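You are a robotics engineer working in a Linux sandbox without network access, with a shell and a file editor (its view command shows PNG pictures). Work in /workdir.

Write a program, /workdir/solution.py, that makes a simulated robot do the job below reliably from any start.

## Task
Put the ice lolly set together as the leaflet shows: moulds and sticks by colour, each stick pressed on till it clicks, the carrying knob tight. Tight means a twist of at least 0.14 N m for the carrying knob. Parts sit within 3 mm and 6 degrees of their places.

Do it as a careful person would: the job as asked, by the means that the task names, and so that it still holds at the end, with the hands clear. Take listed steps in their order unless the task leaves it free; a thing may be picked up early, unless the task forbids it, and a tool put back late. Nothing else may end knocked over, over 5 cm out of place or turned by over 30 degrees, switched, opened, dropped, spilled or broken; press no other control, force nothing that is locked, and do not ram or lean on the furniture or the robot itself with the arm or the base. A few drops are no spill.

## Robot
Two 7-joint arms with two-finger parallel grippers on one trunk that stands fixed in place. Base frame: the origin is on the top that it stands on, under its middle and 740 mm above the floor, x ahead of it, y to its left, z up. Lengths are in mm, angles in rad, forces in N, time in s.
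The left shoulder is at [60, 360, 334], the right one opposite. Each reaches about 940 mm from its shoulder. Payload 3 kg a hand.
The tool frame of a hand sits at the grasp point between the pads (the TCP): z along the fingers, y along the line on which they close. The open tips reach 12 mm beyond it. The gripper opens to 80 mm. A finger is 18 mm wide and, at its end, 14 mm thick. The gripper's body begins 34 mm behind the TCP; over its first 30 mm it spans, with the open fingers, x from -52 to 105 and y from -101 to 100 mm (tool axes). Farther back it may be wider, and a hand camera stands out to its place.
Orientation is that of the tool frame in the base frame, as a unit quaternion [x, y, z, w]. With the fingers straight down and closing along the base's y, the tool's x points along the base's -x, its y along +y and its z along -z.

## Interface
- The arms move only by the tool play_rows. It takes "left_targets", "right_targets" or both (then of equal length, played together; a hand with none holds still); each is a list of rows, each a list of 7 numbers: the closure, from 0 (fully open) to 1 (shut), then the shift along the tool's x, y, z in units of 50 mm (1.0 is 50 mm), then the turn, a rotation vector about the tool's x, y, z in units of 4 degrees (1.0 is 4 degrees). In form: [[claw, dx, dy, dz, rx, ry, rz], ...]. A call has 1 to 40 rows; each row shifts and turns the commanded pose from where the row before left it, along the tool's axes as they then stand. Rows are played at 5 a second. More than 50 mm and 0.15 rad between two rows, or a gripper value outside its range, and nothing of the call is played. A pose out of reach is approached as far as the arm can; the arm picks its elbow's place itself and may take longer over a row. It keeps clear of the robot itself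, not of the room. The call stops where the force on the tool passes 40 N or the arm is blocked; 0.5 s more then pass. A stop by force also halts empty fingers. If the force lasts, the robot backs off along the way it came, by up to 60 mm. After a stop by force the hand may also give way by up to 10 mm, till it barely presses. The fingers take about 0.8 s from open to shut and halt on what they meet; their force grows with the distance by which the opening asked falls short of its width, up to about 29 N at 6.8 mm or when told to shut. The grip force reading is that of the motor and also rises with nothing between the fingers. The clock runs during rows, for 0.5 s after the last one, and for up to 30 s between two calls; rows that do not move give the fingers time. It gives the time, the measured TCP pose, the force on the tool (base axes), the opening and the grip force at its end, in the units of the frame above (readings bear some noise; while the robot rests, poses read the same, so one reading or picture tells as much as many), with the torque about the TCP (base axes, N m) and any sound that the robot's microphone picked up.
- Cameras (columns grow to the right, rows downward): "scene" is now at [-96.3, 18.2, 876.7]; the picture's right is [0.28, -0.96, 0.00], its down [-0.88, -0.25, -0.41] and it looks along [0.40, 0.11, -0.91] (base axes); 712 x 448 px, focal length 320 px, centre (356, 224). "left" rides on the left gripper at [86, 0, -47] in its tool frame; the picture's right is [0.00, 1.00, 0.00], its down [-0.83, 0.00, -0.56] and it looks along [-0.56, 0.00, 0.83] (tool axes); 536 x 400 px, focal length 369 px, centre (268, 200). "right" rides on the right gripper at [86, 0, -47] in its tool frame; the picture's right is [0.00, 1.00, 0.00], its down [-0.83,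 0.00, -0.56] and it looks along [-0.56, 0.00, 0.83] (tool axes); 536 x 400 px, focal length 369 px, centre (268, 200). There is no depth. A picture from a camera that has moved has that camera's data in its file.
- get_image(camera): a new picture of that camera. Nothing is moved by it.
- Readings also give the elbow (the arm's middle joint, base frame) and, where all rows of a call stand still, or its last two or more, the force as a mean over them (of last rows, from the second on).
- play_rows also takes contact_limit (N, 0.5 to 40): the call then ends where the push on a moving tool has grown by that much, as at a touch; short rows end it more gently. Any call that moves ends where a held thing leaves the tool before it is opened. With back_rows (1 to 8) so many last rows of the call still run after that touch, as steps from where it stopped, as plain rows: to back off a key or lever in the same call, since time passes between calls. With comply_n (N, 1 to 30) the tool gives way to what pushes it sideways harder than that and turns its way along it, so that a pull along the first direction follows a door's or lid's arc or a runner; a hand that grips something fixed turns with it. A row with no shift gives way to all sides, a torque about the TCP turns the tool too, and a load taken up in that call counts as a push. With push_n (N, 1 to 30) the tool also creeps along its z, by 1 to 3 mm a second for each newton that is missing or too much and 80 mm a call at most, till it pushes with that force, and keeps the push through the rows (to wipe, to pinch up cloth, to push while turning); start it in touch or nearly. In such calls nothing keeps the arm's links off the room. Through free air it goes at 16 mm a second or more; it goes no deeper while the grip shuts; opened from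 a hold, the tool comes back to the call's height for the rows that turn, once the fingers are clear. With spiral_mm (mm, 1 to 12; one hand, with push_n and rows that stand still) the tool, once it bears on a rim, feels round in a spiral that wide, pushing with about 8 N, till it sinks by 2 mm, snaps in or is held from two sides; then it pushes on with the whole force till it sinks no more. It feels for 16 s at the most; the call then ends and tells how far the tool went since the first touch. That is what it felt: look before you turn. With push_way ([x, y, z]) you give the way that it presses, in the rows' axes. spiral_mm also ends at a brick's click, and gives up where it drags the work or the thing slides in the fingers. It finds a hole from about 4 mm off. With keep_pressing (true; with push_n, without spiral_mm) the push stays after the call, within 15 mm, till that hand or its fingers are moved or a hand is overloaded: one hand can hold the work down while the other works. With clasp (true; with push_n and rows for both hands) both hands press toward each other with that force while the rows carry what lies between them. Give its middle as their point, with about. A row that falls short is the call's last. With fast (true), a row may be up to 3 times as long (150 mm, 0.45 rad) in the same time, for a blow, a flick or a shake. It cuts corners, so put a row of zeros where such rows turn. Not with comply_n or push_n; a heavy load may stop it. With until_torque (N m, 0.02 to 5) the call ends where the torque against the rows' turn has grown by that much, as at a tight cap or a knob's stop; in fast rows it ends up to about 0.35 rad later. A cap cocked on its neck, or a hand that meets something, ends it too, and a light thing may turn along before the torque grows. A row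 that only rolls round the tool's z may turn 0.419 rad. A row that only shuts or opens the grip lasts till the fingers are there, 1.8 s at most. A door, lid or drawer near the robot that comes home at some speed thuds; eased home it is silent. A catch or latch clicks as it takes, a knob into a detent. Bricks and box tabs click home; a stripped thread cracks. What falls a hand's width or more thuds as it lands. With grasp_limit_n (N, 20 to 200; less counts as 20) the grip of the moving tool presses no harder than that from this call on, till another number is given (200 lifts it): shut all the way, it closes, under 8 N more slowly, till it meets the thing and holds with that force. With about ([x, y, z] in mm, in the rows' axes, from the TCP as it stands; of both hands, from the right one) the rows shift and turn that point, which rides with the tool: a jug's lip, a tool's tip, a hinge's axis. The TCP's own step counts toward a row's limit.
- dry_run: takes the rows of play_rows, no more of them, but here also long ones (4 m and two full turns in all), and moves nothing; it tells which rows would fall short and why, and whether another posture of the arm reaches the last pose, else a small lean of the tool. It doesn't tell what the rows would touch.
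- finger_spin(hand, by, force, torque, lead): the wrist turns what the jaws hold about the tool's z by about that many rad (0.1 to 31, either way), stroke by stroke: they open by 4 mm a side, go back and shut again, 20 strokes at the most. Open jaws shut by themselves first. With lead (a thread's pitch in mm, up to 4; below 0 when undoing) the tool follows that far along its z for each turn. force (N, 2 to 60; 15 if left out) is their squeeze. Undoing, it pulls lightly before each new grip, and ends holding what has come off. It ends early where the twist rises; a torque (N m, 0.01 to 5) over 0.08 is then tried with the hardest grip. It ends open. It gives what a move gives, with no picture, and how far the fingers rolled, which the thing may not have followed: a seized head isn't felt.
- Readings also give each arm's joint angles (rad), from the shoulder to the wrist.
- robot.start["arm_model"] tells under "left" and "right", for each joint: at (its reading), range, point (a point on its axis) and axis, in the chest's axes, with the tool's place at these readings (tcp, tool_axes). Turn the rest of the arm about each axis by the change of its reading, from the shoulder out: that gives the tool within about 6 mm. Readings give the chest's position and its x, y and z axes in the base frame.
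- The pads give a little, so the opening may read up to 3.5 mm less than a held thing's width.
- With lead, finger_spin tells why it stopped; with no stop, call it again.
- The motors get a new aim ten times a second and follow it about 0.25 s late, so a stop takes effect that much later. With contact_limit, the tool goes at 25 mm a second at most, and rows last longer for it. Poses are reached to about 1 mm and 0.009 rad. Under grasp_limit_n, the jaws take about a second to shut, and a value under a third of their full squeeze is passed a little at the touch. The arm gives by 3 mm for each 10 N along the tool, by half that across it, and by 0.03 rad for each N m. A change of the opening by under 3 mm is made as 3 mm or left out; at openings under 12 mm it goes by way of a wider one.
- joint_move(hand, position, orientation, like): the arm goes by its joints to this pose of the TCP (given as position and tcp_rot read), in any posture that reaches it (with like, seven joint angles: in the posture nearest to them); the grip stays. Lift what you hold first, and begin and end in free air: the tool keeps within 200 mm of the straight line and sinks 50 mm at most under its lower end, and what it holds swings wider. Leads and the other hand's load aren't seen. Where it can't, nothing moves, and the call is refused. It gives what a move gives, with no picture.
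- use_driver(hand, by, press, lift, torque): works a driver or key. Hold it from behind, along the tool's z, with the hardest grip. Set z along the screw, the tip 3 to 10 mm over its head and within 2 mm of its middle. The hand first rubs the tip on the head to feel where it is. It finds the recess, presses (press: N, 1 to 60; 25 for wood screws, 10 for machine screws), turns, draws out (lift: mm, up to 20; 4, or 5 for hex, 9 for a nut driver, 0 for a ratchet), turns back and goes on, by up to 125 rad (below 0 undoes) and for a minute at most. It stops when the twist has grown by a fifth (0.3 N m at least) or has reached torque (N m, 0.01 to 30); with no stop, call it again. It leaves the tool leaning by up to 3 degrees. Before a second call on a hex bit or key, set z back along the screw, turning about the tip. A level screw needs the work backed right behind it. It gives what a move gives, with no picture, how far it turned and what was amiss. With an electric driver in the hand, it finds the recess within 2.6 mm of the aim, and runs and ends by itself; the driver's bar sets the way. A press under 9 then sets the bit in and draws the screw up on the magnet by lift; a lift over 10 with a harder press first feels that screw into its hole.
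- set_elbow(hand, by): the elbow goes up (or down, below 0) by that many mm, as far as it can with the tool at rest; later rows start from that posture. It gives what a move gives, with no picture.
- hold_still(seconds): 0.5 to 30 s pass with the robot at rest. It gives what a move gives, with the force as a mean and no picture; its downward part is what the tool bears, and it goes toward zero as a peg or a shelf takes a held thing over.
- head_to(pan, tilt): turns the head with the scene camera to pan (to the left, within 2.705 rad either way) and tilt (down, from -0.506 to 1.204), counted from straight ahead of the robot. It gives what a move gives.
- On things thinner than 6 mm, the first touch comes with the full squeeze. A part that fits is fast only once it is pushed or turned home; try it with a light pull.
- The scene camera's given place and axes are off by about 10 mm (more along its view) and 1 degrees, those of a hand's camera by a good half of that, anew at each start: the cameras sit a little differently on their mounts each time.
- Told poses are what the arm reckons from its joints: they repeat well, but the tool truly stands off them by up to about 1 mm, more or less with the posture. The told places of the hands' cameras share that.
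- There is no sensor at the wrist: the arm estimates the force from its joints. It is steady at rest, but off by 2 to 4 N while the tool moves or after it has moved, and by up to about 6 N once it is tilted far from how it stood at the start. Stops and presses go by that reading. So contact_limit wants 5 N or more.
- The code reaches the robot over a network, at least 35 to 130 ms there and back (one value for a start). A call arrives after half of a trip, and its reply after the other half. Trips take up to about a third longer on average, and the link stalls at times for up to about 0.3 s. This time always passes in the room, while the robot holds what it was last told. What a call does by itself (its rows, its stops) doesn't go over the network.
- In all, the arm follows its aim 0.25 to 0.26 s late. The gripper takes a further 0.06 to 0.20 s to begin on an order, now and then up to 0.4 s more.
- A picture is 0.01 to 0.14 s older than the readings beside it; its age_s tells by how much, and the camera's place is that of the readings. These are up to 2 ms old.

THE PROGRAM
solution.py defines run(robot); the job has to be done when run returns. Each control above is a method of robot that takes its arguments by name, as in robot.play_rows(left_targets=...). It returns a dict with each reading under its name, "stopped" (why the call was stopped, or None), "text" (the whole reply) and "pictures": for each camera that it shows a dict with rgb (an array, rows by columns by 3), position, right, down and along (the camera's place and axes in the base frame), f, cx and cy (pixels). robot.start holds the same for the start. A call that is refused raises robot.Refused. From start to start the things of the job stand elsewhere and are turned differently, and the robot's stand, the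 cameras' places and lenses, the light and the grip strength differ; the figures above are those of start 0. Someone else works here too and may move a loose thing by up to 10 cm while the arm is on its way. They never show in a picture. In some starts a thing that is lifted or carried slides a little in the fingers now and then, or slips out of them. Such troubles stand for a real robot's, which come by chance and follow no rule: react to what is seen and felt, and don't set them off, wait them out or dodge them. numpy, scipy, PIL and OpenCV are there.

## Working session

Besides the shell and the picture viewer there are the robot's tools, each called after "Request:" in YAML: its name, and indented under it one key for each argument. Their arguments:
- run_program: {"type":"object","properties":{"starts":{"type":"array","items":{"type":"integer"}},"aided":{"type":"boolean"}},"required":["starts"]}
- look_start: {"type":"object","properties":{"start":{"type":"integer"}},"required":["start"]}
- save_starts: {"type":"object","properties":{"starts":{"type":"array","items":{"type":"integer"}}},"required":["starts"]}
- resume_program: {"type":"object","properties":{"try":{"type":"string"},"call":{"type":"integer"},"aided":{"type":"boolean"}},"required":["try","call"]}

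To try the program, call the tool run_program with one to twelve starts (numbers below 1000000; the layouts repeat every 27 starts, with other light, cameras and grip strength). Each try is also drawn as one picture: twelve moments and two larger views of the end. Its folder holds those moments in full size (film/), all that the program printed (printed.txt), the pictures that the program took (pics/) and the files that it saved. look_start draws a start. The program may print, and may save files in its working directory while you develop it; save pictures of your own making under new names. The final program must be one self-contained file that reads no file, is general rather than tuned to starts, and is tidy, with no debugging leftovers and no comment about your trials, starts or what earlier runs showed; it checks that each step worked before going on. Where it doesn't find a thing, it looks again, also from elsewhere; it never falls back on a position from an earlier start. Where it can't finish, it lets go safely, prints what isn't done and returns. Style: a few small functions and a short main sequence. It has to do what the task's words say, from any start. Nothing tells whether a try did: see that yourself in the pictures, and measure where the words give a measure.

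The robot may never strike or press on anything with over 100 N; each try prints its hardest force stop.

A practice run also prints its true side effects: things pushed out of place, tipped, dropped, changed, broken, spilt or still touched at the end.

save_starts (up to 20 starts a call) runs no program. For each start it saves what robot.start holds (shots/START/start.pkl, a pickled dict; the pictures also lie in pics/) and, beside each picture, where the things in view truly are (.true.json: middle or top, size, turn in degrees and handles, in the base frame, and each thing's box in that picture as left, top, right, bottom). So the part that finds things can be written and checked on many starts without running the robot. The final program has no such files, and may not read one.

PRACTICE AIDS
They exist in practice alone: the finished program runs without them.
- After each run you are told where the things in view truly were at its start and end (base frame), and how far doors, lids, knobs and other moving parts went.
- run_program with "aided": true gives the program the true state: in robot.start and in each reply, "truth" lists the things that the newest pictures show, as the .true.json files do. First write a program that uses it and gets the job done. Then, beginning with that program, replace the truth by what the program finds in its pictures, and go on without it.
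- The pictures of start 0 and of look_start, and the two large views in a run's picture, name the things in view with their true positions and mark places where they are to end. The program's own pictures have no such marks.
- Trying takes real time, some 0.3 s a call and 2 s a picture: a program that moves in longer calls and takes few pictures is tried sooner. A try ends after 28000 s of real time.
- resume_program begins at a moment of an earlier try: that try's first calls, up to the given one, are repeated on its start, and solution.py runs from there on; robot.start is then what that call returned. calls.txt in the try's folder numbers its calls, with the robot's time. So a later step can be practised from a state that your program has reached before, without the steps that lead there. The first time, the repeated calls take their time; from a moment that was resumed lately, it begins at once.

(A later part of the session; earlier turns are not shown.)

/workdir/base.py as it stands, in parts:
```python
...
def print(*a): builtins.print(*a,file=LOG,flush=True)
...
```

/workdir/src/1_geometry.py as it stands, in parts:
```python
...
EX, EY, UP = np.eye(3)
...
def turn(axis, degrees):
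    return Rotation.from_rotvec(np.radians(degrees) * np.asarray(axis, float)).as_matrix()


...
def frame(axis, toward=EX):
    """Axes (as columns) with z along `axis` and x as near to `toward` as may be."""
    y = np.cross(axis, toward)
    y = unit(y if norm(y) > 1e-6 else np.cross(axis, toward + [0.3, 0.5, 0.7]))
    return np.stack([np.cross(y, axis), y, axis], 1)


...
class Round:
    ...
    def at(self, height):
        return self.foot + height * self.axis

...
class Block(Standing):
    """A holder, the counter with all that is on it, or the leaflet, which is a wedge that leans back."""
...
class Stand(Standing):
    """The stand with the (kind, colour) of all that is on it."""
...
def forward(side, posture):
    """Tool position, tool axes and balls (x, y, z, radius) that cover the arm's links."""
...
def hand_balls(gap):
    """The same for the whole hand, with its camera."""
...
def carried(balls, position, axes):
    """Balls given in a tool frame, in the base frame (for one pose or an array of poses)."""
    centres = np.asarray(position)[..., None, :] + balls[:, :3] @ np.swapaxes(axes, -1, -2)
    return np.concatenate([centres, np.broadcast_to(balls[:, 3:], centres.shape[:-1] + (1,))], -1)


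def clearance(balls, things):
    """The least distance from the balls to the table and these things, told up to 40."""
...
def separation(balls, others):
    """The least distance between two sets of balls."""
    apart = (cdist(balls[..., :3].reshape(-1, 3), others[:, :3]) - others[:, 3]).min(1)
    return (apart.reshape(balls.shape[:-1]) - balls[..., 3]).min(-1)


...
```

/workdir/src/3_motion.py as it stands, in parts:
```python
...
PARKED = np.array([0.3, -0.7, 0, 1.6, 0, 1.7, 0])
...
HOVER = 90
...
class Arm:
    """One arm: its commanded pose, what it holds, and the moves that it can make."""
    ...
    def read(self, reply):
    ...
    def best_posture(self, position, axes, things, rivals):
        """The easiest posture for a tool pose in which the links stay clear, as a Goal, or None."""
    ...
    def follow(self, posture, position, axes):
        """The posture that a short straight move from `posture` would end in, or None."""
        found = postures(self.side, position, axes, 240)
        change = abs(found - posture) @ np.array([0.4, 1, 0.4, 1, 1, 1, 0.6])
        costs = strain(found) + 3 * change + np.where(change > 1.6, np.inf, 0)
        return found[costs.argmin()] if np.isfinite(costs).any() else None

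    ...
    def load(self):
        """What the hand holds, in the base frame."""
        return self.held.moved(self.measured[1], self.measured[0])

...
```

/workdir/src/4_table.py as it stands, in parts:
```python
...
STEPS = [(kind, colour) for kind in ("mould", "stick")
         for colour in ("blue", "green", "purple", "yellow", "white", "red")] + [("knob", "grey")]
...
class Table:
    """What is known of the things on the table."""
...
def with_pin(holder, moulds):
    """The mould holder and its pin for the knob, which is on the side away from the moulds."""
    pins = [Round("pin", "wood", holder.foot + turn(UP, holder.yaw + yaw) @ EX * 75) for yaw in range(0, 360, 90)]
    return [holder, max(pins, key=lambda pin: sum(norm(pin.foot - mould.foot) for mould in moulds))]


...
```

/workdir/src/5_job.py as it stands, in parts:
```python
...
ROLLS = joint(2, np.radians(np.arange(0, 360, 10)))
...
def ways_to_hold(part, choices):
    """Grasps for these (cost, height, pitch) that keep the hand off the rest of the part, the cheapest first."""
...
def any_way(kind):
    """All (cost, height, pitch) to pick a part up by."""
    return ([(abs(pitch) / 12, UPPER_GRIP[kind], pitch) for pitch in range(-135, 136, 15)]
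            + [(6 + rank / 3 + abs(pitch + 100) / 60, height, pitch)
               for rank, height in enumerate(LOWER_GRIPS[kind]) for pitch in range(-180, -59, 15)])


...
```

```bash
cd /workdir && cat src/5_job.py
```

```text
# ---------------------------------------------------------------- planning how to hold a part

# Heights above a part's foot at which it is held: to be put in, and to be handed over.
UPPER_GRIP = {"mould": 66, "stick": 64, "knob": 75}
LOWER_GRIPS = {"mould": (16, 8), "stick": (17, 10, 23), "knob": (32, 22, 12, 42)}
ROLLS = joint(2, np.radians(np.arange(0, 360, 10)))


@dataclass
class Grasp:
    """How to take a part: at which height, pitched by how much against its axis, how far toward the fingertips
    and with which opening; and, once it is planned, by which arm and from where."""
    cost: float
    height: float
    pitch: float
    depth: float
    opening: float
    arm: Arm = None
    hover: Goal = None

    def pose(self, part):
        """The tool's position and axes for the part as it now lies."""
        axes = frame(-part.axis, self.hover.axes @ turn(EY, -self.pitch) @ EX) @ turn(EY, self.pitch)
        return part.at(self.height) - self.depth * axes[:, 2], axes

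    def in_hand(self, part):
        """The part in the tool's frame, held this way."""
        axis = turn(EY, -self.pitch) @ -UP
        return replace(part, foot=self.depth * UP - self.height * axis, axis=axis)


def width_at(kind, height):
    return 2 * max(radius for low, high, radius in DRUMS[kind] if low <= height <= high)


def ways_to_hold(part, choices):
    """Grasps for these (cost, height, pitch) that keep the hand off the rest of the part, the cheapest first."""
    ways = [Grasp(cost + depth / 4 + 6 / spare, height, pitch, depth, width_at(part.kind, height) + spare)
            for (cost, height, pitch), depth, spare in product(choices, (0, 4, 7), (18, 10))]
    balls = {way.opening: hand_balls(way.opening) for way in ways}
    return sorted((way for way in ways if separation_from(balls[way.opening], way.in_hand(part)) > 0.5),
                  key=lambda way: way.cost)


def separation_from(balls, part):
    return (part.distance(balls[:, :3]) - balls[:, 3]).min()


def approaches(arm, positions, axes, backs, opening, things, rivals, worth=np.inf):
    """Goals from which the tool can go straight, by `-backs`, to those of these poses that are free."""
    hands = [carried(hand_balls(opening), positions + share * backs, axes) for share in (0, 0.15, 0.3, 0.6, 1)]
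    rooms = np.min([clearance(hand, things) for hand in hands], 0)
    costs = 4 / np.maximum(rooms, 0.1) + 1 + axes[:, 2, 2]
    for i in np.flatnonzero((rooms > 1) & (costs < worth)):
        if (apart := min(separation(hands[0][i], rivals), separation(hands[-1][i], rivals))) < 5:
            continue
        there = arm.best_posture(positions[i], axes[i], things, rivals)
        above = arm.follow(there.posture, positions[i] + backs[i], axes[i]) if there else None
        if above is not None and separation(forward(arm.side, above)[2][4:], rivals) > 35:
            cost = costs[i] + 12 / apart + max(there.cost, strain(above)) + 0.15 * abs(above - arm.posture).max()
            yield Goal(cost, positions[i] + backs[i], axes[i], above)


def cheapest(options):
    return min(options, key=lambda option: option.cost, default=None)


def plan_grasp(arm, part, way, rivals, worth=np.inf):
    """The easiest free Grasp of a part by this arm in this way, or None."""
    axes = frame(-part.axis) @ ROLLS @ turn(EY, way.pitch)
    axes = axes[(axes[:, 2, 2] < -0.5) | (part.foot[2] > 150)]
    hover = len(axes) and cheapest(approaches(
        arm, part.at(way.height) - way.depth * axes[:, :, 2], axes, -HOVER * axes[:, :, 2], way.opening,
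        arm.table.things(but=part.key), rivals, worth - way.cost))
    return replace(way, cost=way.cost + hover.cost, arm=arm, hover=hover) if hover else None


def plan_placing(arm, held):
    """The easiest Goal above the part's seat from which this arm can lower it in, or None."""
    seat, axes = arm.table.stand.seat(*held.key), ROLLS @ frame(held.axis).T
    return cheapest(approaches(
        arm, seat.foot - axes @ held.foot, axes, np.tile(UP * (150 - seat.foot[2]), (len(axes), 1)),
        width_at(held.kind, UPPER_GRIP[held.kind]) + 14, arm.table.things(but=held.key), arm.rivals(PARKED)))


def choose_grasp(arms, part, choices):
    """The best Grasp: one to put the part in from, else to hand it over, else just to lay it down elsewhere."""
    best, placings = None, {}
    for way, arm in product(ways_to_hold(part, choices), arms):
        if best and best.cost < way.cost + 1.5:
            break
        grasp = plan_grasp(arm, part, way, arm.rivals(PARKED), best.cost if best else np.inf)
        if grasp:
            grasp.cost += 2 * arm.table.misses[part.key, arm.side, way.height, way.pitch]
        if grasp and way.height == UPPER_GRIP[part.kind]:
            if (arm, way.pitch) not in placings:
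                placings[arm, way.pitch] = plan_placing(arm, way.in_hand(part))
            placing = placings[arm, way.pitch]
            grasp.cost += placing.cost if placing else 14
        best = cheapest(filter(None, (best, grasp)))
    if not best:
        raise Setback(f"neither hand can get at the {part.name}")
    return best


def any_way(kind):
    """All (cost, height, pitch) to pick a part up by."""
    return ([(abs(pitch) / 12, UPPER_GRIP[kind], pitch) for pitch in range(-135, 136, 15)]
            + [(6 + rank / 3 + abs(pitch + 100) / 60, height, pitch)
               for rank, height in enumerate(LOWER_GRIPS[kind]) for pitch in range(-180, -59, 15)])


def plan_meeting(giver):
    """Where the giver holds the part out, as a Goal, and the Grasp with which the other hand takes it."""
    taker, held, things = giver.other, giver.held, giver.table.things()
    side, upper = (1 if taker.side == "left" else -1), UPPER_GRIP[held.kind]
    offers = []
    for x, rise, bearing, roll in product((330, 400), (20, 45, 70), (60, 90, 120), ROLLS[::3]):
        axes = turn(UP, side * bearing) @ turn(EY, 90 - rise) @ roll @ frame(held.axis).T
        position = np.array([x, 0, 390]) - axes @ held.at(upper)
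        if axes[2, 2] < 0.1 and clearance(carried(giver.tool_balls(), position, axes), things) > 30:
            goal = giver.best_posture(position, axes, things, giver.rivals(PARKED))
            offers += [replace(goal, cost=goal.cost + abs(rise - 50) / 40)] if goal else []
    meetings = []
    for offer in sorted(offers, key=lambda goal: goal.cost)[:12]:
        rivals = np.vstack([TRUNK, forward(giver.side, offer.posture)[2],
                            carried(hand_balls(giver.gap)[len(finger_balls(0)):], offer.position, offer.axes)])
        way = Grasp(offer.cost, upper, 0, 0, width_at(held.kind, upper) + 18)
        grasp = plan_grasp(taker, held.moved(offer.axes, offer.position), way, rivals)
        meetings += [(offer, grasp)] if grasp else []
    if not meetings:
        raise Setback(f"the hands find no way to pass the {held.name}")
    return min(meetings, key=lambda meeting: meeting[1].cost)


# ---------------------------------------------------------------- the steps of the job

# For each kind, the height of its foot where it meets the rim of its seat, and where it comes to rest unforced.
RIM_HEIGHT = {"mould": 35, "stick": 87.5, "knob": 64}
REST_HEIGHT = {"mould": 12.3, "stick": 49, "knob": 58}
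TIGHT = 0.14


def close_on(grasp, part):
    """From the hover, put the fingers round the part and shut them."""
    arm = grasp.arm
    position, axes = grasp.pose(part)
    arm.line(position - 35 * axes[:, 2], axes)
    arm.line(position, step=6, contact_limit=11)
    if norm(arm.position - position) > 4:
        raise Setback(f"the fingers did not get as far as the {part.name}")
    if abs(arm.grip(SHUT) - width_at(part.kind, grasp.height)) > 4.5:
        arm.grip(grasp.opening)
        raise Setback(f"the fingers missed the {part.name}")
    arm.hold(part)
    axis = unit(arm.held.axis * [1, 0, 1])
    arm.held = replace(part, foot=arm.held.at(grasp.height) * [1, 0, 1] - grasp.height * axis, axis=axis)
    arm.tries = 0


def take(arms, table, key, choices):
    """Grip a loose part; returns the arm that has it."""
    part, views = table.loose[key], []
    if angle(part.axis, UP) > 8:
        arm = min(arms, key=lambda arm: abs(norm((part.middle - SHOULDER[arm.side])[:2]) - 520))
        views = look_around(arm, part.middle, 200, 2)
        part = see_again(table, key, views, (3, 3, 3, 6, 6, 6))
    grasp = choose_grasp(arms, part, choices)
    arm = grasp.arm
    try:
        arm.other.park()
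        arm.grip(grasp.opening)
        arm.travel(grasp.hover)
        close_on(grasp, see_again(table, key, [arm.look()], (1.5, 1.5, 0.5, 2, 2, 2) if views else (2, 2, 1.2, 3, 3, 3)))
    except Setback:
        table.misses[key, arm.side, grasp.height, grasp.pitch] += 1
        raise
    del table.loose[key]
    return arm


def hand_over(giver):
    """Pass the part to the other hand, which takes it by its upper end; returns that arm."""
    offer, grasp = plan_meeting(giver)
    taker = grasp.arm
    taker.park()
    giver.travel(offer)
    taker.grip(grasp.opening)
    taker.travel(grasp.hover)
    views = [taker.look(), giver.look(past_load=False)]
    score, part = match(giver.load(), views, [], (2, 2, 2, 5, 5, 5), (36, 12, 3))
    if score < 0.25:
        raise Setback(f"the {part.name} is not as it should be in the {giver.side} hand")
    close_on(grasp, part)
    giver.let_go(giver.gap + 22)
    giver.park()
    return taker


def set_down(arm, table):
    """Lay the held part on the roomiest spot of the table that the arm can get at."""
    things, balls, axes = table.things(), arm.tool_balls(), ROLLS @ DOWN
    spots = np.array(list(product(range(270, 451, 30), range(-480, 481, 30), [0.0])))
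    rooms = np.min([thing.distance(spots + 10 * UP) for thing in things], 0)
    arm.other.park()
    for spot in spots[np.argsort(norm(spots - arm.position) / 20 - np.minimum(rooms, 110))[:40]]:
        spot = np.tile(spot + UP * ((balls[:, 2] + balls[:, 3]).max() + 2), (len(axes), 1))
        goal = cheapest(approaches(arm, spot, axes, -HOVER * axes[:, :, 2], arm.gap + 20, things, arm.rivals()))
        if goal:
            arm.travel(goal)
            arm.line(spot[0] + 15 * UP)
            arm.line(spot[0] - 2 * UP, step=3, contact_limit=8)
            return arm.let_go(arm.gap + 20)
    raise Setback(f"there is no room to lay the {arm.held.name} down")


def aim(arm, table, height):
    """Look at the held part and the stand, and bring the part's foot over its seat at this height."""
    view = arm.look(past_load=False)
    part = see_held(arm, view)
    stand = see_stand(table, [view], [part])
    upright = Rotation.from_rotvec(np.cross(part.axis, UP)).as_matrix() @ arm.measured[1]
    arm.line(stand.socket(part.colour) + UP * height - upright @ arm.held.foot, upright, step=20)


def press(arm, force, rows=8, **options):
    """Push the held part straight down; tells whether it has got well past the rim of its seat."""
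    arm.play([np.zeros(6)] * rows, push_n=force, push_way=(-UP @ arm.axes).tolist(), **options)
    kind, give = arm.held.kind, 0.3 * force
    return arm.load().foot[2] + give < (RIM_HEIGHT[kind] + 2 * REST_HEIGHT[kind]) / 3 + 1


def put_in(arm, table, goal):
    """Carry the held part to its seat and lower it in, feeling for the seat if it catches on the rim."""
    kind = arm.held.kind
    arm.other.park()
    arm.travel(goal)
    aim(arm, table, RIM_HEIGHT[kind] + 14)
    aim(arm, table, RIM_HEIGHT[kind] + 5)
    arm.line(arm.position - UP * (RIM_HEIGHT[kind] + 3 - REST_HEIGHT[kind]), step=5, contact_limit=9)
    if not press(arm, 8) and not press(arm, 9, spiral_mm=3):
        raise Setback(f"the {arm.held.name} did not go in")


def click_on(arm, table):
    """Press the held stick on, harder and harder, till it clicks."""
    for force in (14, 20, 26):
        if arm.held.key not in table.done_up:
            press(arm, force)


def measure_twist(arm):
    """Wind the knob up a little; the twist (N m) is what the wrist is relieved of when the fingers open."""
    opening = arm.gap
    arm.opening = opening
    arm.line(arm.position, arm.axes @ turn(UP, -7))
    arm.grip(SHUT)
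    arm.line(arm.position, arm.axes @ turn(UP, 7))
    wound = arm.read(arm.robot.hold_still(seconds=1))[arm.side + "_wrist_torque"][2]
    arm.grip(opening)
    return wound - arm.read(arm.robot.hold_still(seconds=1))[arm.side + "_wrist_torque"][2]


def tighten(arm, table):
    """Screw the gripped knob down until it is measured to be tight."""
    key, arm.held = arm.held.key, None
    for _ in range(7):
        reply = arm.read(arm.robot.finger_spin(hand=arm.side, by=14, force=15, torque=0.25, lead=1.25))
        arm.position, arm.axes = arm.measured
        if reply["stopped"] and measure_twist(arm) > 1.4 * TIGHT:
            return table.done_up.add(key)


def is_started(part, table):
    """Whether a part stands in its own seat, though perhaps not all the way down."""
    off = part.foot - table.stand.seat(*part.key).foot
    return norm(off[:2]) < 4 and off[2] < 12 and angle(part.axis, UP) < 8


def check_seat(table, key, views):
    """Count a part as fitted if the pictures show it home in its seat, and as loose if it stands higher."""
    table.stand = replace(table.stand, fitted=tuple(other for other in table.fitted if other != key))
    seat = see_stand(table, views, [table.stand.seat(*key)]).seat(*key)
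    score, part = match(seat, views, table.things(), (0.4, 0.4, 5, 0.8, 0.8, 0), (24, 9, 3))
    if score < 0.33:
        table.done_up.discard(key)
        raise Setback(f"the {part.name} is not in its place")
    if (part.foot - seat.foot)[2] < 3.8 and (part.kind == "mould" or key in table.done_up):
        table.stand = replace(table.stand, fitted=table.fitted + (key,))
    else:
        table.done_up.discard(key)
        table.loose[key] = part


def start_part(arms, table, key):
    """Fetch a part, unless it is in a hand already, and put it in its seat; returns the arm that holds it."""
    arm = next((arm for arm in arms if arm.held), None)
    if not arm:
        arm = take(arms, table, key, any_way(key[0]))
        arm.line(arm.position + UP * 110)
    arm.tries += 1
    if arm.tries < 3 and arm.held.polar(np.zeros(3))[0] < 52:
        arm = hand_over(arm)
    goal = plan_placing(arm, arm.held) if arm.tries < 3 else None
    if not goal:
        set_down(arm, table)
        raise Setback(f"the {table.stand.seat(*key).name} was laid down to be taken anew")
    put_in(arm, table, goal)
    return arm


def advance(arms, table, key):
    """Take one part a stage further: from where it lies into its seat, or from there home."""
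    if key not in table.loose and not any(arm.held for arm in arms):
        raise Setback(f"the {table.stand.seat(*key).name} is nowhere to be seen")
    kind, started = key[0], key in table.loose and is_started(table.loose[key], table)
    if not started:
        arm = start_part(arms, table, key)
    else:
        pitches = (0,) if kind == "knob" else (0, 15, -15, 30, -30)
        arm = take(arms, table, key, [(abs(pitch) / 12, UPPER_GRIP[kind], pitch) for pitch in pitches])
    if kind == "stick":
        click_on(arm, table)
    if started and kind == "knob":
        tighten(arm, table)
    elif started:
        press(arm, 20)
        table.done_up.add(key)
    arm.let_go(width_at(kind, UPPER_GRIP[kind]) + 14)
    check_seat(table, key, [arm.look()])


def stand_back(arms):
    """Bring hands that are down among the things, or at each other, into free air."""
    for arm in sorted(arms, key=lambda arm: bool(arm.held)):
        if not arm.held and (arm.position[2] < 150 or norm(arm.position - arm.other.position) < 100):
            arm.let_go(min(arm.gap + 12, OPEN))
        elif arm.position[2] < 220:
            arm.line(arm.position + UP * 110)


def assemble(arms, table):
    """Do whatever is left of the job, in the leaflet's order, and look the finished set over."""
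    stand_back(arms)
    survey(arms, table)
    for key in STEPS:
        for _ in range(4):
            if key not in table.fitted:
                advance(arms, table, key)
        if key not in table.fitted:
            raise Setback(f"the {table.stand.seat(*key).name} will not go home")
    arm = min(arms, key=lambda arm: arm.position[2])
    views = look_around(arm, table.stand.foot + UP * 90, 230, 3)
    for key in STEPS[6:]:
        check_seat(table, key, views)
    if table.loose:
        raise Setback("not all parts are home")


def clear_away(arms, table):
    """Lay down what is still held and take both hands out of the way."""
    stand_back(arms)
    for arm in arms:
        if arm.held:
            set_down(arm, table)
    for arm in sorted(arms, key=lambda arm: arm.position[2]):
        arm.park()


def attempt(step, arms, table):
    """Run a step; tells whether it went through, and prints why if it did not."""
    try:
        step(arms, table)
    except (Setback, arms[0].robot.Refused) as setback:
        print(f"setback: {setback}")
        return False
    return True


def run(robot):
    table = Table()
    arms = left, right = Arm(robot, "left", table), Arm(robot, "right", table)
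    left.other, right.other = right, left
    for arm in arms:
        arm.line(np.append(arm.position[:2], 470), step=40)
    done = any(attempt(assemble, arms, table) for _ in range(ATTEMPTS))
    any(attempt(clear_away, arms, table) for _ in range(3))
    left_over = [" ".join(key[::-1]) for key in STEPS if key not in table.fitted]
    print("the set is put together" if done else f"not done: {', '.join(left_over) or 'the last look-over'}")
ATTEMPTS=4
```

```bash
cd /workdir && cat devlog.py && cat dev.py && cat test_plan.py && cat showcases.py && ls runs | tail -20; ls /tmp/found.pkl
```

```text
# ================= development wrapper =================
import time as _time, traceback as _tb, pickle as _pk
np.set_printoptions(linewidth=200, precision=1, suppress=True)
_LOG = open('log.txt', 'w')
_S = dict(t=0, n=0, truth={}, pics=0)
def log(*a): print(f"[{_S['n']:3d} {_S['t']:5.0f}]", *a, file=_LOG, flush=True)
def _tname(p): return 'carrying knob' if p.kind == 'knob' else f'{p.colour} lolly {p.kind}'
def _vs(p):
    s = f'{p.name} mid {p.middle} tilt {angle(p.axis, UP):.1f}'
    t = _S['truth'].get(_tname(p))
    return s + (f" | err {p.middle - t['centre']} true tilt {t['tilt']}" if t else '')
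class _Proxy:
    def __init__(s, r): s._r, s.start, s.Refused = r, r.start, r.Refused
    def __getattr__(s, name):
        f = getattr(s._r, name)
        def g(**k):
            try: r = f(**k)
            except s.Refused as e:
                log('   REFUSED', name, k.get('hand'), np.round(k.get('position', 0)), str(e)[:140]); raise
            _S['n'] += 1; _S['t'] = r.get('t', _S['t'])
            if 'truth' in r and name == 'get_image':
                _S['truth'] = {t['name']: t for t in (r['truth']['things'] if isinstance(r['truth'], dict) else r['truth'])}
            if name == 'get_image': return r
            side = k.get('hand') or ('left' if 'left_targets' in k else 'right')
            opts = {a: b for a, b in k.items() if a not in ('left_targets', 'right_targets', 'hand', 'position', 'orientation', 'like', 'push_way')}
            if name != 'hold_still' and (r.get('stopped') or r.get('heard') or 'push_n' in k or name == 'finger_spin' or _VERBOSE):
                log('   ', name, side, opts, np.array(r[side + '_position']), 'gap', r[side + '_finger_gap'], 'F', np.array(r[side + '_force']), r.get('stopped') or '', r.get('heard') or '')
                if name == 'finger_spin' or 'spiral_mm' in k: log('      ', {a: b for a, b in r.items() if not a.startswith(('left', 'right', 'chest', 'head', 'text', 'pictures', 'truth', 'stopped'))})
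            return r
        return g
_VERBOSE = False
def _wrap(name, before=None, after=None):
    f = globals()[name]
    def g(*a, **k):
        t = _time.process_time()
        if before: log(name, before(*a, **k))
        try: r = f(*a, **k)
        except Setback as e:
            if not hasattr(e, 'seen'): e.seen = 1; log('!!', name, e)
            raise
        t = _time.process_time() - t
        if after: log(name, '->', after(r, *a, **k), f'({t:.0f}s)' if t > 2 else '')
        return r
    globals()[name] = g
def _stand(s):
    t = _S['truth'].get('ice lolly stand')
    return f'{s.foot} {s.yaw % 360:.1f}' + (f" | err {(s.foot - t['centre'])[:2]} {(s.yaw - t['yaw'] + 180) % 360 - 180:.1f}" if t else '')
_wrap('calibrate', None, lambda r, arm, table, v: f'{arm.side} {arm.camera.error} stand {_stand(table.stand)}')
_wrap('take_stock', None, lambda r, arms, table, v: f'missing {r} stand {_stand(table.stand)} ' + ''.join(f"\n      {p.name} {p.middle} {angle(p.axis, UP):.0f}" for p in table.loose.values() if _VERBOSE or angle(p.axis, UP) > 8))
_wrap('advance', lambda arms, table, key: f'======== {key}')
_wrap('choose_grasp', None, lambda g, *a, **k: f'{g.arm.side} h{g.height} pitch {g.pitch} d{g.depth} open {g.opening:.0f} cost {g.cost:.1f} z {g.hover.axes[:, 2] * 10}')
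_wrap('see_again', None, lambda p, *a, **k: _vs(p) + f" score {_S['score']:.2f}")
_wrap('see_stand', None, lambda s, *a, **k: _stand(s) + f" edges {_S['edges']:.2f}")
_wrap('close_on', None, lambda r, g, p: f'gap {g.arm.gap} at {g.arm.measured[0]}')
_wrap('see_held', None, lambda r, arm, *a: f"held {arm.held.foot} {arm.held.axis * 57.3} scores {_S['last']:.2f} {_S['score']:.2f} {_vs(r)}")
_wrap('press', None, lambda r, arm, *a, **k: f'{r} foot z {arm.load().foot[2]:.1f}')
_wrap('hand_over', lambda g: g.side, lambda r, *a: f"score {_S['score']:.2f} {_vs(_S['part'])}")
_wrap('check_seat', None, lambda r, table, key, v: f"{key in table.fitted} score {_S['score']:.2f} {_vs(_S['part'])}")
_wrap('measure_twist', None, lambda r, *a: f'{r:.2f}')
_wrap('find_block', None, lambda r, *a: f'{r.kind} {r.foot} {r.yaw:.0f}')
for _n in ('take', 'put_in', 'survey', 'tighten', 'stand_back', 'start_part', 'set_down', 'assemble', 'clear_away'): _wrap(_n)
_match, _refine = match, refine
import sys as _sys, dataclasses as _dc
_CASES = []
def _plain(x):
    if isinstance(x, View): return ('View', x.index, x.camera.error.copy(), x.camera.cast, x.fingers.astype(np.float32))
    if _dc.is_dataclass(x): return (type(x).__name__, {f.name: getattr(x, f.name) for f in _dc.fields(x)})
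    if isinstance(x, list): return [_plain(y) for y in x]
    return x
def _keep(fn, a, k, r):
    who = _sys._getframe(2).f_code.co_name
    if who not in ('find_part', 'match', 'find_block'):
        _CASES.append(dict(fn=fn, who=who, n=_S['n'], a=_plain(list(a)), k={x: _plain(y) for x, y in k.items()}, r=_plain(list(r)), truth=dict(_S['truth'])))
def match(*a, **k):
    _S['last'] = _S.get('score'); _S['score'], _S['part'] = r = _match(*a, **k); _keep('match', a, k, r); return r
def refine(*a, **k):
    r = _refine(*a, **k); _S['edges'] = r[1]; _keep('refine', a, k, r); return r
_look = Arm.look
def _look2(self, **k):
    v = _look(self, **k); v.index = _S['pics']; _S['pics'] += 1; return v
Arm.look = _look2
_run = run
def run(robot):
    t = _time.process_time()
    try: _run(_Proxy(robot))
    except Exception: log(_tb.format_exc()); print(_tb.format_exc()[-400:])
    _pk.dump(_CASES, open('cases.pkl', 'wb'))
    log('end, cpu', round(_time.process_time() - t))
import json,glob,cv2,pickle,time,sys,numpy as np
np.set_printoptions(linewidth=200,precision=2,suppress=True)
for f in ('1_geometry','2_vision'): exec(compile(open(f'/workdir/src/{f}.py').read(),f,'exec'))
def draw(v,pts,sc=2,col=(255,255,0),im=None):
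    if im is None: im=cv2.resize(np.clip(v.tone[:,:,::-1],0,255).astype(np.uint8),None,fx=sc,fy=sc,interpolation=cv2.INTER_CUBIC)
    for p in pts:
        if np.abs(p).max()<5000: cv2.circle(im,tuple(np.round(((p+.5)*sc-.5)*8).astype(int).tolist()),8,col,-1,cv2.LINE_AA,3)
    return im
def show(v,things,around=(),sc=2,im=None,col=(255,255,0)):
    pts=[np.zeros((0,2))]
    for t in things:
        P=np.vstack([p.outline(v.eye)[0] for p in t.pieces()]);pts.append(v.pixels(P[v.shows(P,t.pieces()+[a for a in around if a is not t])]))
    return draw(v,np.vstack(pts),sc,col,im)
def cut(v,im,c,half=60,sc=2,out=300):
    p=(v.pixels(c)+.5)*sc;k=half*v.focus/max((c-v.eye)@v.axes[2],50)*sc
    M=np.array([[2*k/out,0,p[0]-k],[0,2*k/out,p[1]-k]]);return cv2.warpAffine(im,M,(out,out),flags=cv2.WARP_INVERSE_MAP|cv2.INTER_LINEAR)
def sheet(ims,cols,f='/workdir/v/a.png'):
    ims=list(ims)
    while len(ims)%cols: ims.append(ims[0]*0)
    cv2.imwrite(f,np.vstack([np.hstack(ims[i:i+cols]) for i in range(0,len(ims),cols)]))
def dataset(d):
    D=pickle.load(open(f'/workdir/runs/{d}/data.pkl','rb'));cams={'left':Camera(),'right':Camera()};V=[]
    for p in D['pics']:
        if p['cam']=='scene': continue
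        v=View(p,cams[p['cam']],carried(hand_balls(p['gap'])[:120],p['tcp'],p['rot']));v.tag,v.cam,v.pic=p['tag'],p['cam'],p;V.append(v)
    return V,D['truth']
SETS=['014_start%d'%s for s in (0,38,45,22,53,15)]
def calibrated(d):
    V,T=dataset(d);t=T['ice lolly stand'];S={}
    for cam in('left','right'):
        s=Stand(np.array(t['centre'])*[1,1,0.],t['yaw'])
        S[cam],q=refine(s,[v for v in V if v.cam==cam and v.tag in('stand','survey')],[6,6,0,0,0,4],camera_spread=[5,5,5,.6,.6,.6],reaches=(24,8,4,3))
    for v in V: v.settle()
    return V,T,S
def tname(k,c): return 'carrying knob' if k=='knob' else f'{c} lolly {k}'
ALL=[(k,c) for k in('mould','stick') for c in SOCKET_ORDER]+[('knob','grey')]
def tblocks(T):
    B=[]
    for n,k in(('mould holder',)*2,('stick holder',)*2,('ice lolly set leaflet','leaflet')):
        if n in T: B.append(Block(k,np.array(T[n]['centre'])*[1,1,0.],T[n]['yaw']+90))
    return B
def residuals(piece,v,around,acc):
    P,W=piece.outline(v.eye);m=v.shows(P,around)
    if m.sum()<3: return
    P,W=P[m],W[m];px=v.pixels(P);n=unit(v.pixels(P+.1*W)-px)@[[0,1],[-1,0]]
    h,r=piece.polar(P);rad=unit(P-piece.foot-h[:,None]*piece.axis)
    jh=((v.pixels(P+.1*piece.axis)-px)*n).sum(1)*10;jr=((v.pixels(P+.1*rad)-px)*n).sum(1)*10
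    o,c=v.edges_across(px,n,4);c=c*np.exp(-.5*(o/2.)**2);k=c.argmax(1);i=np.arange(len(k))
    for a in i:
        rim=abs(W[a]@piece.axis)<1e-6
        key=(piece.kind,'rim',round(h[a],1),round(r[a],1)) if rim else (piece.kind,'side',*PROFILES[piece.kind][np.searchsorted(PROFILES[piece.kind][:,0],h[a])-1])
        acc.setdefault(key,[]).append((jh[a],jr[a],o[a,k[a]],c[a,k[a]]))
def report(acc):
    for key in sorted(acc):
        a=np.array(acc[key]);w=a[:,3].copy()
        if len(a)<20: continue
        for _ in range(6):
            J=a[:,:2];x=np.linalg.solve((J.T*w)@J+np.diag([3 if key[1]=='rim' else 1e6,3]),J.T@(w*a[:,2]));e=a[:,2]-J@x;w=a[:,3]/(1+(e/.8)**2)
        print(key[0],key[1],float(key[2]),float(key[3]),'n',len(a),'clar %.2f'%a[:,3].mean(),'dh,dr',x,'mad %.2f'%np.median(abs(e)))
def blocks(W,around):
    vol=Volume(W,8);found=[]
    for k in BLOCKS:
        r=vol.search([Block(k,np.zeros(3),y) for y in (range(-20,21,5) if k=='leaflet' else range(-90,90,6))],count=1)
        found.append(refine(r[0][1],[w for w in W if w.tag=='survey'],[6,6,0,0,0,3],around+found,reaches=(12,4))[0])
    return found
def picture(f):
    j=json.load(open(f[:-4]+'.json'));j['rgb']=cv2.imread(f)[:,:,::-1].copy();return j
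def cases(d,who=None,fn=None):
    d=glob.glob(f'/workdir/runs/{d}*')[0];P=[f for f in sorted(glob.glob(d+'/pics/*.png'),key=lambda f:int(f.split('/')[-1].split('_')[0])) if '/000_' not in f]
    def un(x):
        if isinstance(x,tuple) and len(x) and isinstance(x[0],str):
            if x[0]=='View':
                v=View(picture(P[x[1]]),Camera(x[2].copy(),x[3],True),x[4].astype(float));v.file=P[x[1]];return v
            if x[0] in('Round','Stand','Block'): return globals()[x[0]](**x[1])
        if isinstance(x,list): return [un(y) for y in x]
        return x
    for c in pickle.load(open(d+'/cases.pkl','rb')):
        if (who is None or c['who'] in who) and (fn is None or c['fn']==fn):
            yield dict(c,a=un(c['a']),k={a:un(b) for a,b in c['k'].items()},r=un(c['r']))
exec(open('/workdir/dev.py').read())
for f in ('3_motion','4_table','5_job'): exec(compile(open(f'/workdir/src/{f}.py').read(),f,'exec'))
F=pickle.load(open('/tmp/found.pkl','rb'))
class Rb: start=pickle.load(open('shots/0/start.pkl','rb'))
for d in SETS:
    T=pickle.load(open(f'/workdir/runs/{d}/data.pkl','rb'))['truth'];t=T['ice lolly stand'];B,found=F[d];tb=Table();tb.stand=Stand(np.array(t['centre'])*[1,1,0.],t['yaw']);tb.leaflet=B[2];tb.counter=Block('counter',B[2].foot+EX*365);tb.holders=with_pin(B[0],[p for p in found if p.kind=='mould'])+[B[1]];tb.loose={(p.kind,p.colour):p for p in found}
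    arms=L,R=Arm(Rb,'left',tb),Arm(Rb,'right',tb);L.other,R.other=R,L;L.posture=R.posture=PARKED;print(d,end=' ')
    for key in STEPS:
        p=tb.loose[key];t0=time.time()
        try:
            g=choose_grasp(arms,p,any_way(p.kind));s=f'{key[0][0]}{key[1][0]}:{g.arm.side[0]}{g.pitch}/{g.cost:.1f}'+(f'd{g.depth}' if g.depth else '')
            if g.height<45:
                g.arm.held=g.in_hand(p);g.arm.gap=width_at(p.kind,g.height);o,h=plan_meeting(g.arm);s+=f'[h{g.height} z{angle(g.hover.axes[:,2],-UP):.0f} meet {h.cost:.1f}]'
        except Setback as e: s=f'<<{e}>>'
        L.held=R.held=None;print(s,f'({time.time()-t0:.0f}s)' if time.time()-t0>3 else '',end=' ',flush=True)
        del tb.loose[key];tb.stand=replace(tb.stand,fitted=tb.fitted+(key,))
    print()
exec(open('/workdir/dev.py').read())
# showcases.py run who fn [from to]
d,who,fn=sys.argv[1:4];lo,hi=(map(int,sys.argv[4:6]) if len(sys.argv)>4 else (0,9999))
ims=[]
for c in cases(d,who.split(','),fn):
    if not lo<=c['n']<=hi: continue
    g,V=c['a'][:2];around=c['a'][2] if fn=='match' else (c['a'][3] if len(c['a'])>3 else [])
    t,sc=(c['r'][1],c['r'][0]) if fn=='match' else c['r']
    v=V[0];im=show(v,[g],around,col=(0,0,255));im=show(v,[t],around,im=im)
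    im=cut(v,im,t.middle,half=50 if fn=='match' else 110,out=400) if len(sys.argv)<7 else cv2.resize(im,(536,400),interpolation=cv2.INTER_AREA)
    cv2.putText(im,f"{c['n']} {c['who']} {sc:.2f}",(3,14),0,.5,(255,255,255),1);ims.append(im)
print(len(ims));sheet(ims[:12],min(4 if len(sys.argv)<7 else 3,len(ims)))
008_start3
009_start3
010_start10
011_start10
012_start0
012_start11
012_start22
013_start0
014_start0
014_start15
014_start22
014_start38
014_start45
014_start53
015_start3
016_start3
017_start19
018_start1
018_start3
019_start1
/tmp/found.pkl
```

Request:
look_start:
  start: 18

```text
t: 0.0
left_position: [645.8, 90.5, 270.7]
left_tcp_rot: [0.0, 1.0, 0.0, 0.0]
left_force: [0.0, 0.0, 0.0]
left_wrist_torque: [0.0, 0.0, 0.0]
left_finger_gap: 80.0
left_grip_force: 0.1
left_joint angles: [0.304, 0.349, 0.143, 1.761, -0.058, 1.035, 0.468]
left_elbow: [233.1, 293.9, 602.9]
right_position: [510.4, -382.5, 263.7]
right_tcp_rot: [-0.001, 1.0, 0.0, 0.0]
right_force: [0.0, 0.0, 0.0]
right_wrist_torque: [0.0, 0.0, 0.0]
right_finger_gap: 80.0
right_grip_force: 0.1
right_joint angles: [-0.068, -0.199, 0.017, 2.484, 0.003, 0.855, -0.054]
right_elbow: [79.0, -360.1, 660.1]
chest position: [-0.1, -0.1, 334.1]
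chest axes: [[1.0, 0.0004, 0.0], [-0.0004, 1.0, 0.0], [0.0, 0.0, 1.0]]
head pan, tilt: [-0.138, 1.11]
pictures: runs/020_start18/pics/000_scene.png, runs/020_start18/pics/000_right.png, runs/020_start18/pics/000_left.png
```

```bash
cd /workdir && python - <<'E'
import json,glob
import numpy as np
for s in range(27):
    T={}
    for f in glob.glob(f'shots/{s}/**/*.true.json',recursive=True):
        j=json.load(open(f)); 
        for t in (j['things'] if isinstance(j,dict) else j): T[t['name']]=t
    out=[]
    for n,t in T.items():
        if t.get('tilt',0)>8 and 'leaflet' not in n: out.append(f"{n.replace(' lolly','')}({t['centre'][0]:.0f},{t['centre'][1]:.0f},{t['centre'][2]:.0f})t{t['tilt']:.0f}")
    g=lambda n: '(%d,%d)'%tuple(T[n]['centre'][:2]) if n in T else '?'
    print(s,'stand',g('ice lolly stand'),'mh',g('mould holder'),'sh',g('stick holder'),' '.join(out))
E
```

```text
0 stand (193,59) mh ? sh ? red stick(212,-248,43)t14 carrying knob(419,350,22)t97
1 stand (358,39) mh (401,310) sh ? carrying knob(476,344,31)t81
2 stand (313,98) mh ? sh ? carrying knob(461,405,31)t81
3 stand (252,35) mh ? sh ? 
4 stand (285,33) mh ? sh ? red stick(214,-300,24)t119
5 stand (298,-1) mh ? sh ? carrying knob(373,309,31)t81
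6 stand (307,62) mh ? sh ? white stick(469,-327,24)t119 carrying knob(406,270,34)t88
7 stand (286,43) mh ? sh ? carrying knob(475,372,22)t98
8 stand (393,109) mh (396,363) sh ? 
9 stand (196,32) mh ? sh ? white stick(337,-334,44)t12 carrying knob(343,351,31)t81
10 stand (357,15) mh ? sh (410,-224) 
11 stand (281,127) mh (405,340) sh ? red stick(455,-271,23)t118 yellow stick(475,-32,44)t12 blue stick(288,-11,24)t119 carrying knob(511,370,24)t100
12 stand (337,46) mh ? sh (384,-215) red stick(282,-329,23)t118 carrying knob(455,318,31)t81
13 stand (350,-42) mh ? sh (340,-270) white stick(396,-425,24)t119 carrying knob(426,233,31)t81
14 stand (292,111) mh ? sh ? carrying knob(417,388,31)t81
15 stand (193,19) mh ? sh ? yellow stick(336,-96,24)t119 green stick(204,-256,45)t10
16 stand (326,-43) mh ? sh ? carrying knob(487,203,20)t94
17 stand (343,114) mh (405,340) sh ? red stick(302,-244,23)t118
18 stand (278,-44) mh ? sh (340,-270) red stick(202,-343,18)t65 white stick(422,-439,24)t119 carrying knob(427,259,31)t81
19 stand (238,-41) mh ? sh ? 
20 stand (286,19) mh ? sh ? carrying knob(432,285,30)t79
21 stand (206,70) mh ? sh ? red stick(186,-291,23)t118 carrying knob(361,336,31)t81
22 stand (341,-38) mh ? sh (340,-270) red stick(268,-438,23)t118 white stick(368,-418,24)t119 carrying knob(410,299,25)t102
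23 stand (396,65) mh ? sh ? blue stick(305,-104,44)t12 carrying knob(464,246,31)t81
24 stand (342,54) mh ? sh ? white stick(491,-312,23)t118 carrying knob(492,347,25)t101
25 stand (401,44) mh (405,290) sh (377,-203) 
26 stand (388,68) mh ? sh ? red stick(290,-319,23)t118 white stick(506,-289,18)t65 carrying knob(520,308,24)t67
```

View /workdir/runs/020_start18/pics/000_scene.png

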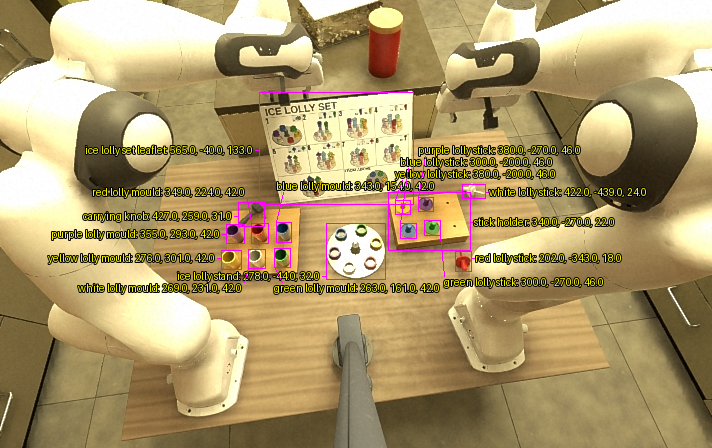

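```bash
cd /workdir && cat > /tmp/p18.py <<'E'
exec(open('/workdir/dev.py').read())
for f in ('3_motion','4_table','5_job'): exec(compile(open(f'/workdir/src/{f}.py').read(),f,'exec'))
F=pickle.load(open('/tmp/found.pkl','rb'))
class Rb: start=pickle.load(open('shots/0/start.pkl','rb'))
d='014_start45'
T=pickle.load(open(f'/workdir/runs/{d}/data.pkl','rb'))['truth'];t=T['ice lolly stand'];B,found=F[d];tb=Table();tb.stand=Stand(np.array(t['centre'])*[1,1,0.],t['yaw']);tb.leaflet=B[2];tb.counter=Block('counter',B[2].foot+EX*365);tb.holders=with_pin(B[0],[p for p in found if p.kind=='mould'])+[B[1]];tb.loose={(p.kind,p.colour):p for p in found}
arms=L,R=Arm(Rb,'left',tb),Arm(Rb,'right',tb);L.other,R.other=R,L;L.posture=R.posture=PARKED
for key in STEPS[:11]:
    del tb.loose[key];tb.stand=replace(tb.stand,fitted=tb.fitted+(key,))
p=tb.loose['stick','red'];print(p,B, T['red lolly stick'])
things=tb.things(but=p.key)
res=[]
for way in ways_to_hold(p,any_way('stick')):
  for arm in arms:
    rivals=arm.rivals(PARKED)
    axes = frame(-p.axis) @ ROLLS @ turn(EY, way.pitch)
    axes = axes[(axes[:, 2, 2] < -0.2)]
    if not len(axes): continue
    pos=p.at(way.height) - way.depth * axes[:, :, 2];backs=-HOVER*axes[:,:,2]
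    hands = [carried(hand_balls(way.opening), pos + share * backs, axes) for share in (0, 0.15, 0.3, 0.6, 1)]
    rooms = np.min([clearance(hand, things) for hand in hands], 0)
    for i in np.flatnonzero(rooms>-1):
        apart=min(separation(hands[0][i], rivals), separation(hands[-1][i], rivals))
        there=arm.best_posture(pos[i],axes[i],things,rivals)
        above = arm.follow(there.posture, pos[i] + backs[i], axes[i]) if there else None
        res.append((apart,arm.side,way.height,way.pitch,way.depth,way.opening,round(rooms[i],1),pos[i],axes[i][:,2],axes[i][:,0],there and round(there.cost,1),above is not None and round(separation(forward(arm.side, above)[2][4:], rivals))))
res.sort(key=lambda r:-r[0])
for r in res[:40]: print(round(r[0]),*r[1:])
E
python /tmp/p18.py
```

```text
Round(kind='stick', colour='red', foot=array([ 235.66, -351.01,    2.71]), axis=array([-0.9,  0.2,  0.4])) [Block(kind='mould holder', foot=array([343.82, 224.79,   0.  ]), yaw=np.float64(-4.939119312741273)), Block(kind='stick holder', foot=array([ 340.78, -270.03,    0.  ]), yaw=np.float64(0.1315406554109509)), Block(kind='leaflet', foot=array([566.6 , -39.88,   0.  ]), yaw=np.float64(0.13333145856620324))] {'name': 'red lolly stick', 'centre': [202.0, -343.0, 18.0], 'size': [45.0, 45.0, 76.0], 'yaw': 73.0, 'tilt': 65, 'foot_top_z': [-22.0, 58.0]}
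4 left 10 -60 7 24 0.5 [ 225.92 -349.03   13.66] [ 0.11 -0.   -0.99] [ 0.97 -0.22  0.11] None False
4 right 10 -60 7 24 0.5 [ 225.92 -349.03   13.66] [ 0.11 -0.   -0.99] [ 0.97 -0.22  0.11] None False
4 left 10 -60 7 16 0.6 [ 225.92 -349.03   13.66] [ 0.11 -0.   -0.99] [ 0.97 -0.22  0.11] None False
4 right 10 -60 7 16 0.6 [ 225.92 -349.03   13.66] [ 0.11 -0.   -0.99] [ 0.97 -0.22  0.11] None False
2 left 17 -60 7 24 0.6 [ 219.85 -346.63   16.4 ] [ 0.09 -0.15 -0.98] [ 0.98 -0.14  0.11] 0.2 26
2 right 17 -60 7 24 0.6 [ 219.85 -346.63   16.4 ] [ 0.09 -0.15 -0.98] [ 0.98 -0.14  0.11] 3.8 False
2 left 17 -60 7 16 1.1 [ 219.85 -346.63   16.4 ] [ 0.09 -0.15 -0.98] [ 0.98 -0.14  0.11] 0.2 26
2 right 17 -60 7 16 1.1 [ 219.85 -346.63   16.4 ] [ 0.09 -0.15 -0.98] [ 0.98 -0.14  0.11] 3.8 False
-1 left 17 -60 7 24 3.3 [ 219.65 -347.67   16.47] [ 0.11 -0.   -0.99] [ 0.97 -0.22  0.11] None False
-1 right 17 -60 7 24 3.3 [ 219.65 -347.67   16.47] [ 0.11 -0.   -0.99] [ 0.97 -0.22  0.11] None False
-1 left 17 -60 7 16 3.4 [ 219.65 -347.67   16.47] [ 0.11 -0.   -0.99] [ 0.97 -0.22  0.11] None False
-1 right 17 -60 7 16 3.4 [ 219.65 -347.67   16.47] [ 0.11 -0.   -0.99] [ 0.97 -0.22  0.11] None False
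-2 left 17 -60 4 24 0.3 [ 219.99 -347.68   13.49] [ 0.11 -0.   -0.99] [ 0.97 -0.22  0.11] None False
-2 right 17 -60 4 24 0.3 [ 219.99 -347.68   13.49] [ 0.11 -0.   -0.99] [ 0.97 -0.22  0.11] None False
-2 left 17 -60 4 16 0.4 [ 219.99 -347.68   13.49] [ 0.11 -0.   -0.99] [ 0.97 -0.22  0.11] None False
-2 right 17 -60 4 16 0.4 [ 219.99 -347.68   13.49] [ 0.11 -0.   -0.99] [ 0.97 -0.22  0.11] None False
-8 left 17 -60 7 24 -0.4 [ 219.38 -348.68   16.36] [ 0.15  0.14 -0.98] [ 0.95 -0.31  0.1 ] None False
-8 right 17 -60 7 24 -0.4 [ 219.38 -348.68   16.36] [ 0.15  0.14 -0.98] [ 0.95 -0.31  0.1 ] None False
-8 left 17 -60 7 16 0.3 [ 219.38 -348.68   16.36] [ 0.15  0.14 -0.98] [ 0.95 -0.31  0.1 ] None False
-8 right 17 -60 7 16 0.3 [ 219.38 -348.68   16.36] [ 0.15  0.14 -0.98] [ 0.95 -0.31  0.1 ] None False
-16 left 64 -75 7 33.4 3.9 [ 179.71 -336.58   34.92] [-0.19 -0.27 -0.94] [ 0.98 -0.13 -0.16] 0.2 67
-16 right 64 -75 7 33.4 3.9 [ 179.71 -336.58   34.92] [-0.19 -0.27 -0.94] [ 0.98 -0.13 -0.16] 2.5 False
-16 left 64 -75 7 25.4 3.9 [ 179.71 -336.58   34.92] [-0.19 -0.27 -0.94] [ 0.98 -0.13 -0.16] 0.2 67
-16 right 64 -75 7 25.4 3.9 [ 179.71 -336.58   34.92] [-0.19 -0.27 -0.94] [ 0.98 -0.13 -0.16] 2.5 False
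-16 left 64 -75 4 33.4 1.1 [ 179.13 -337.4    32.09] [-0.19 -0.27 -0.94] [ 0.98 -0.13 -0.16] 0.2 66
-16 right 64 -75 4 33.4 1.1 [ 179.13 -337.4    32.09] [-0.19 -0.27 -0.94] [ 0.98 -0.13 -0.16] 2.4 77
-16 left 64 -75 4 25.4 1.1 [ 179.13 -337.4    32.09] [-0.19 -0.27 -0.94] [ 0.98 -0.13 -0.16] 0.2 66
-16 right 64 -75 4 25.4 1.1 [ 179.13 -337.4    32.09] [-0.19 -0.27 -0.94] [ 0.98 -0.13 -0.16] 2.4 77
-17 left 64 105 7 33.4 0.3 [ 182.95 -337.29   33.47] [-0.66 -0.17 -0.74] [-0.75  0.25  0.61] 0.2 91
-17 right 64 105 7 33.4 0.3 [ 182.95 -337.29   33.47] [-0.66 -0.17 -0.74] [-0.75  0.25  0.61] 2.8 104
-17 left 64 105 7 25.4 0.3 [ 182.95 -337.29   33.47] [-0.66 -0.17 -0.74] [-0.75  0.25  0.61] 0.2 91
-17 right 64 105 7 25.4 0.3 [ 182.95 -337.29   33.47] [-0.66 -0.17 -0.74] [-0.75  0.25  0.61] 2.8 104
-19 left 64 105 4 33.4 0.1 [ 180.99 -337.81   31.26] [-0.66 -0.17 -0.74] [-0.75  0.25  0.61] 0.2 91
-19 right 64 105 4 33.4 0.1 [ 180.99 -337.81   31.26] [-0.66 -0.17 -0.74] [-0.75  0.25  0.61] 2.8 102
-19 left 64 105 4 25.4 0.1 [ 180.99 -337.81   31.26] [-0.66 -0.17 -0.74] [-0.75  0.25  0.61] 0.2 91
-19 right 64 105 4 25.4 0.1 [ 180.99 -337.81   31.26] [-0.66 -0.17 -0.74] [-0.75  0.25  0.61] 2.8 102
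-21 left 64 -75 7 33.4 7.1 [ 179.57 -337.72   35.17] [-0.17 -0.11 -0.98] [ 0.97 -0.17 -0.15] 0.2 47
-21 right 64 -75 7 33.4 7.1 [ 179.57 -337.72   35.17] [-0.17 -0.11 -0.98] [ 0.97 -0.17 -0.15] 3.0 False
-21 left 64 -75 7 25.4 7.1 [ 179.57 -337.72   35.17] [-0.17 -0.11 -0.98] [ 0.97 -0.17 -0.15] 0.2 47
-21 right 64 -75 7 25.4 7.1 [ 179.57 -337.72   35.17] [-0.17 -0.11 -0.98] [ 0.97 -0.17 -0.15] 3.0 False
```

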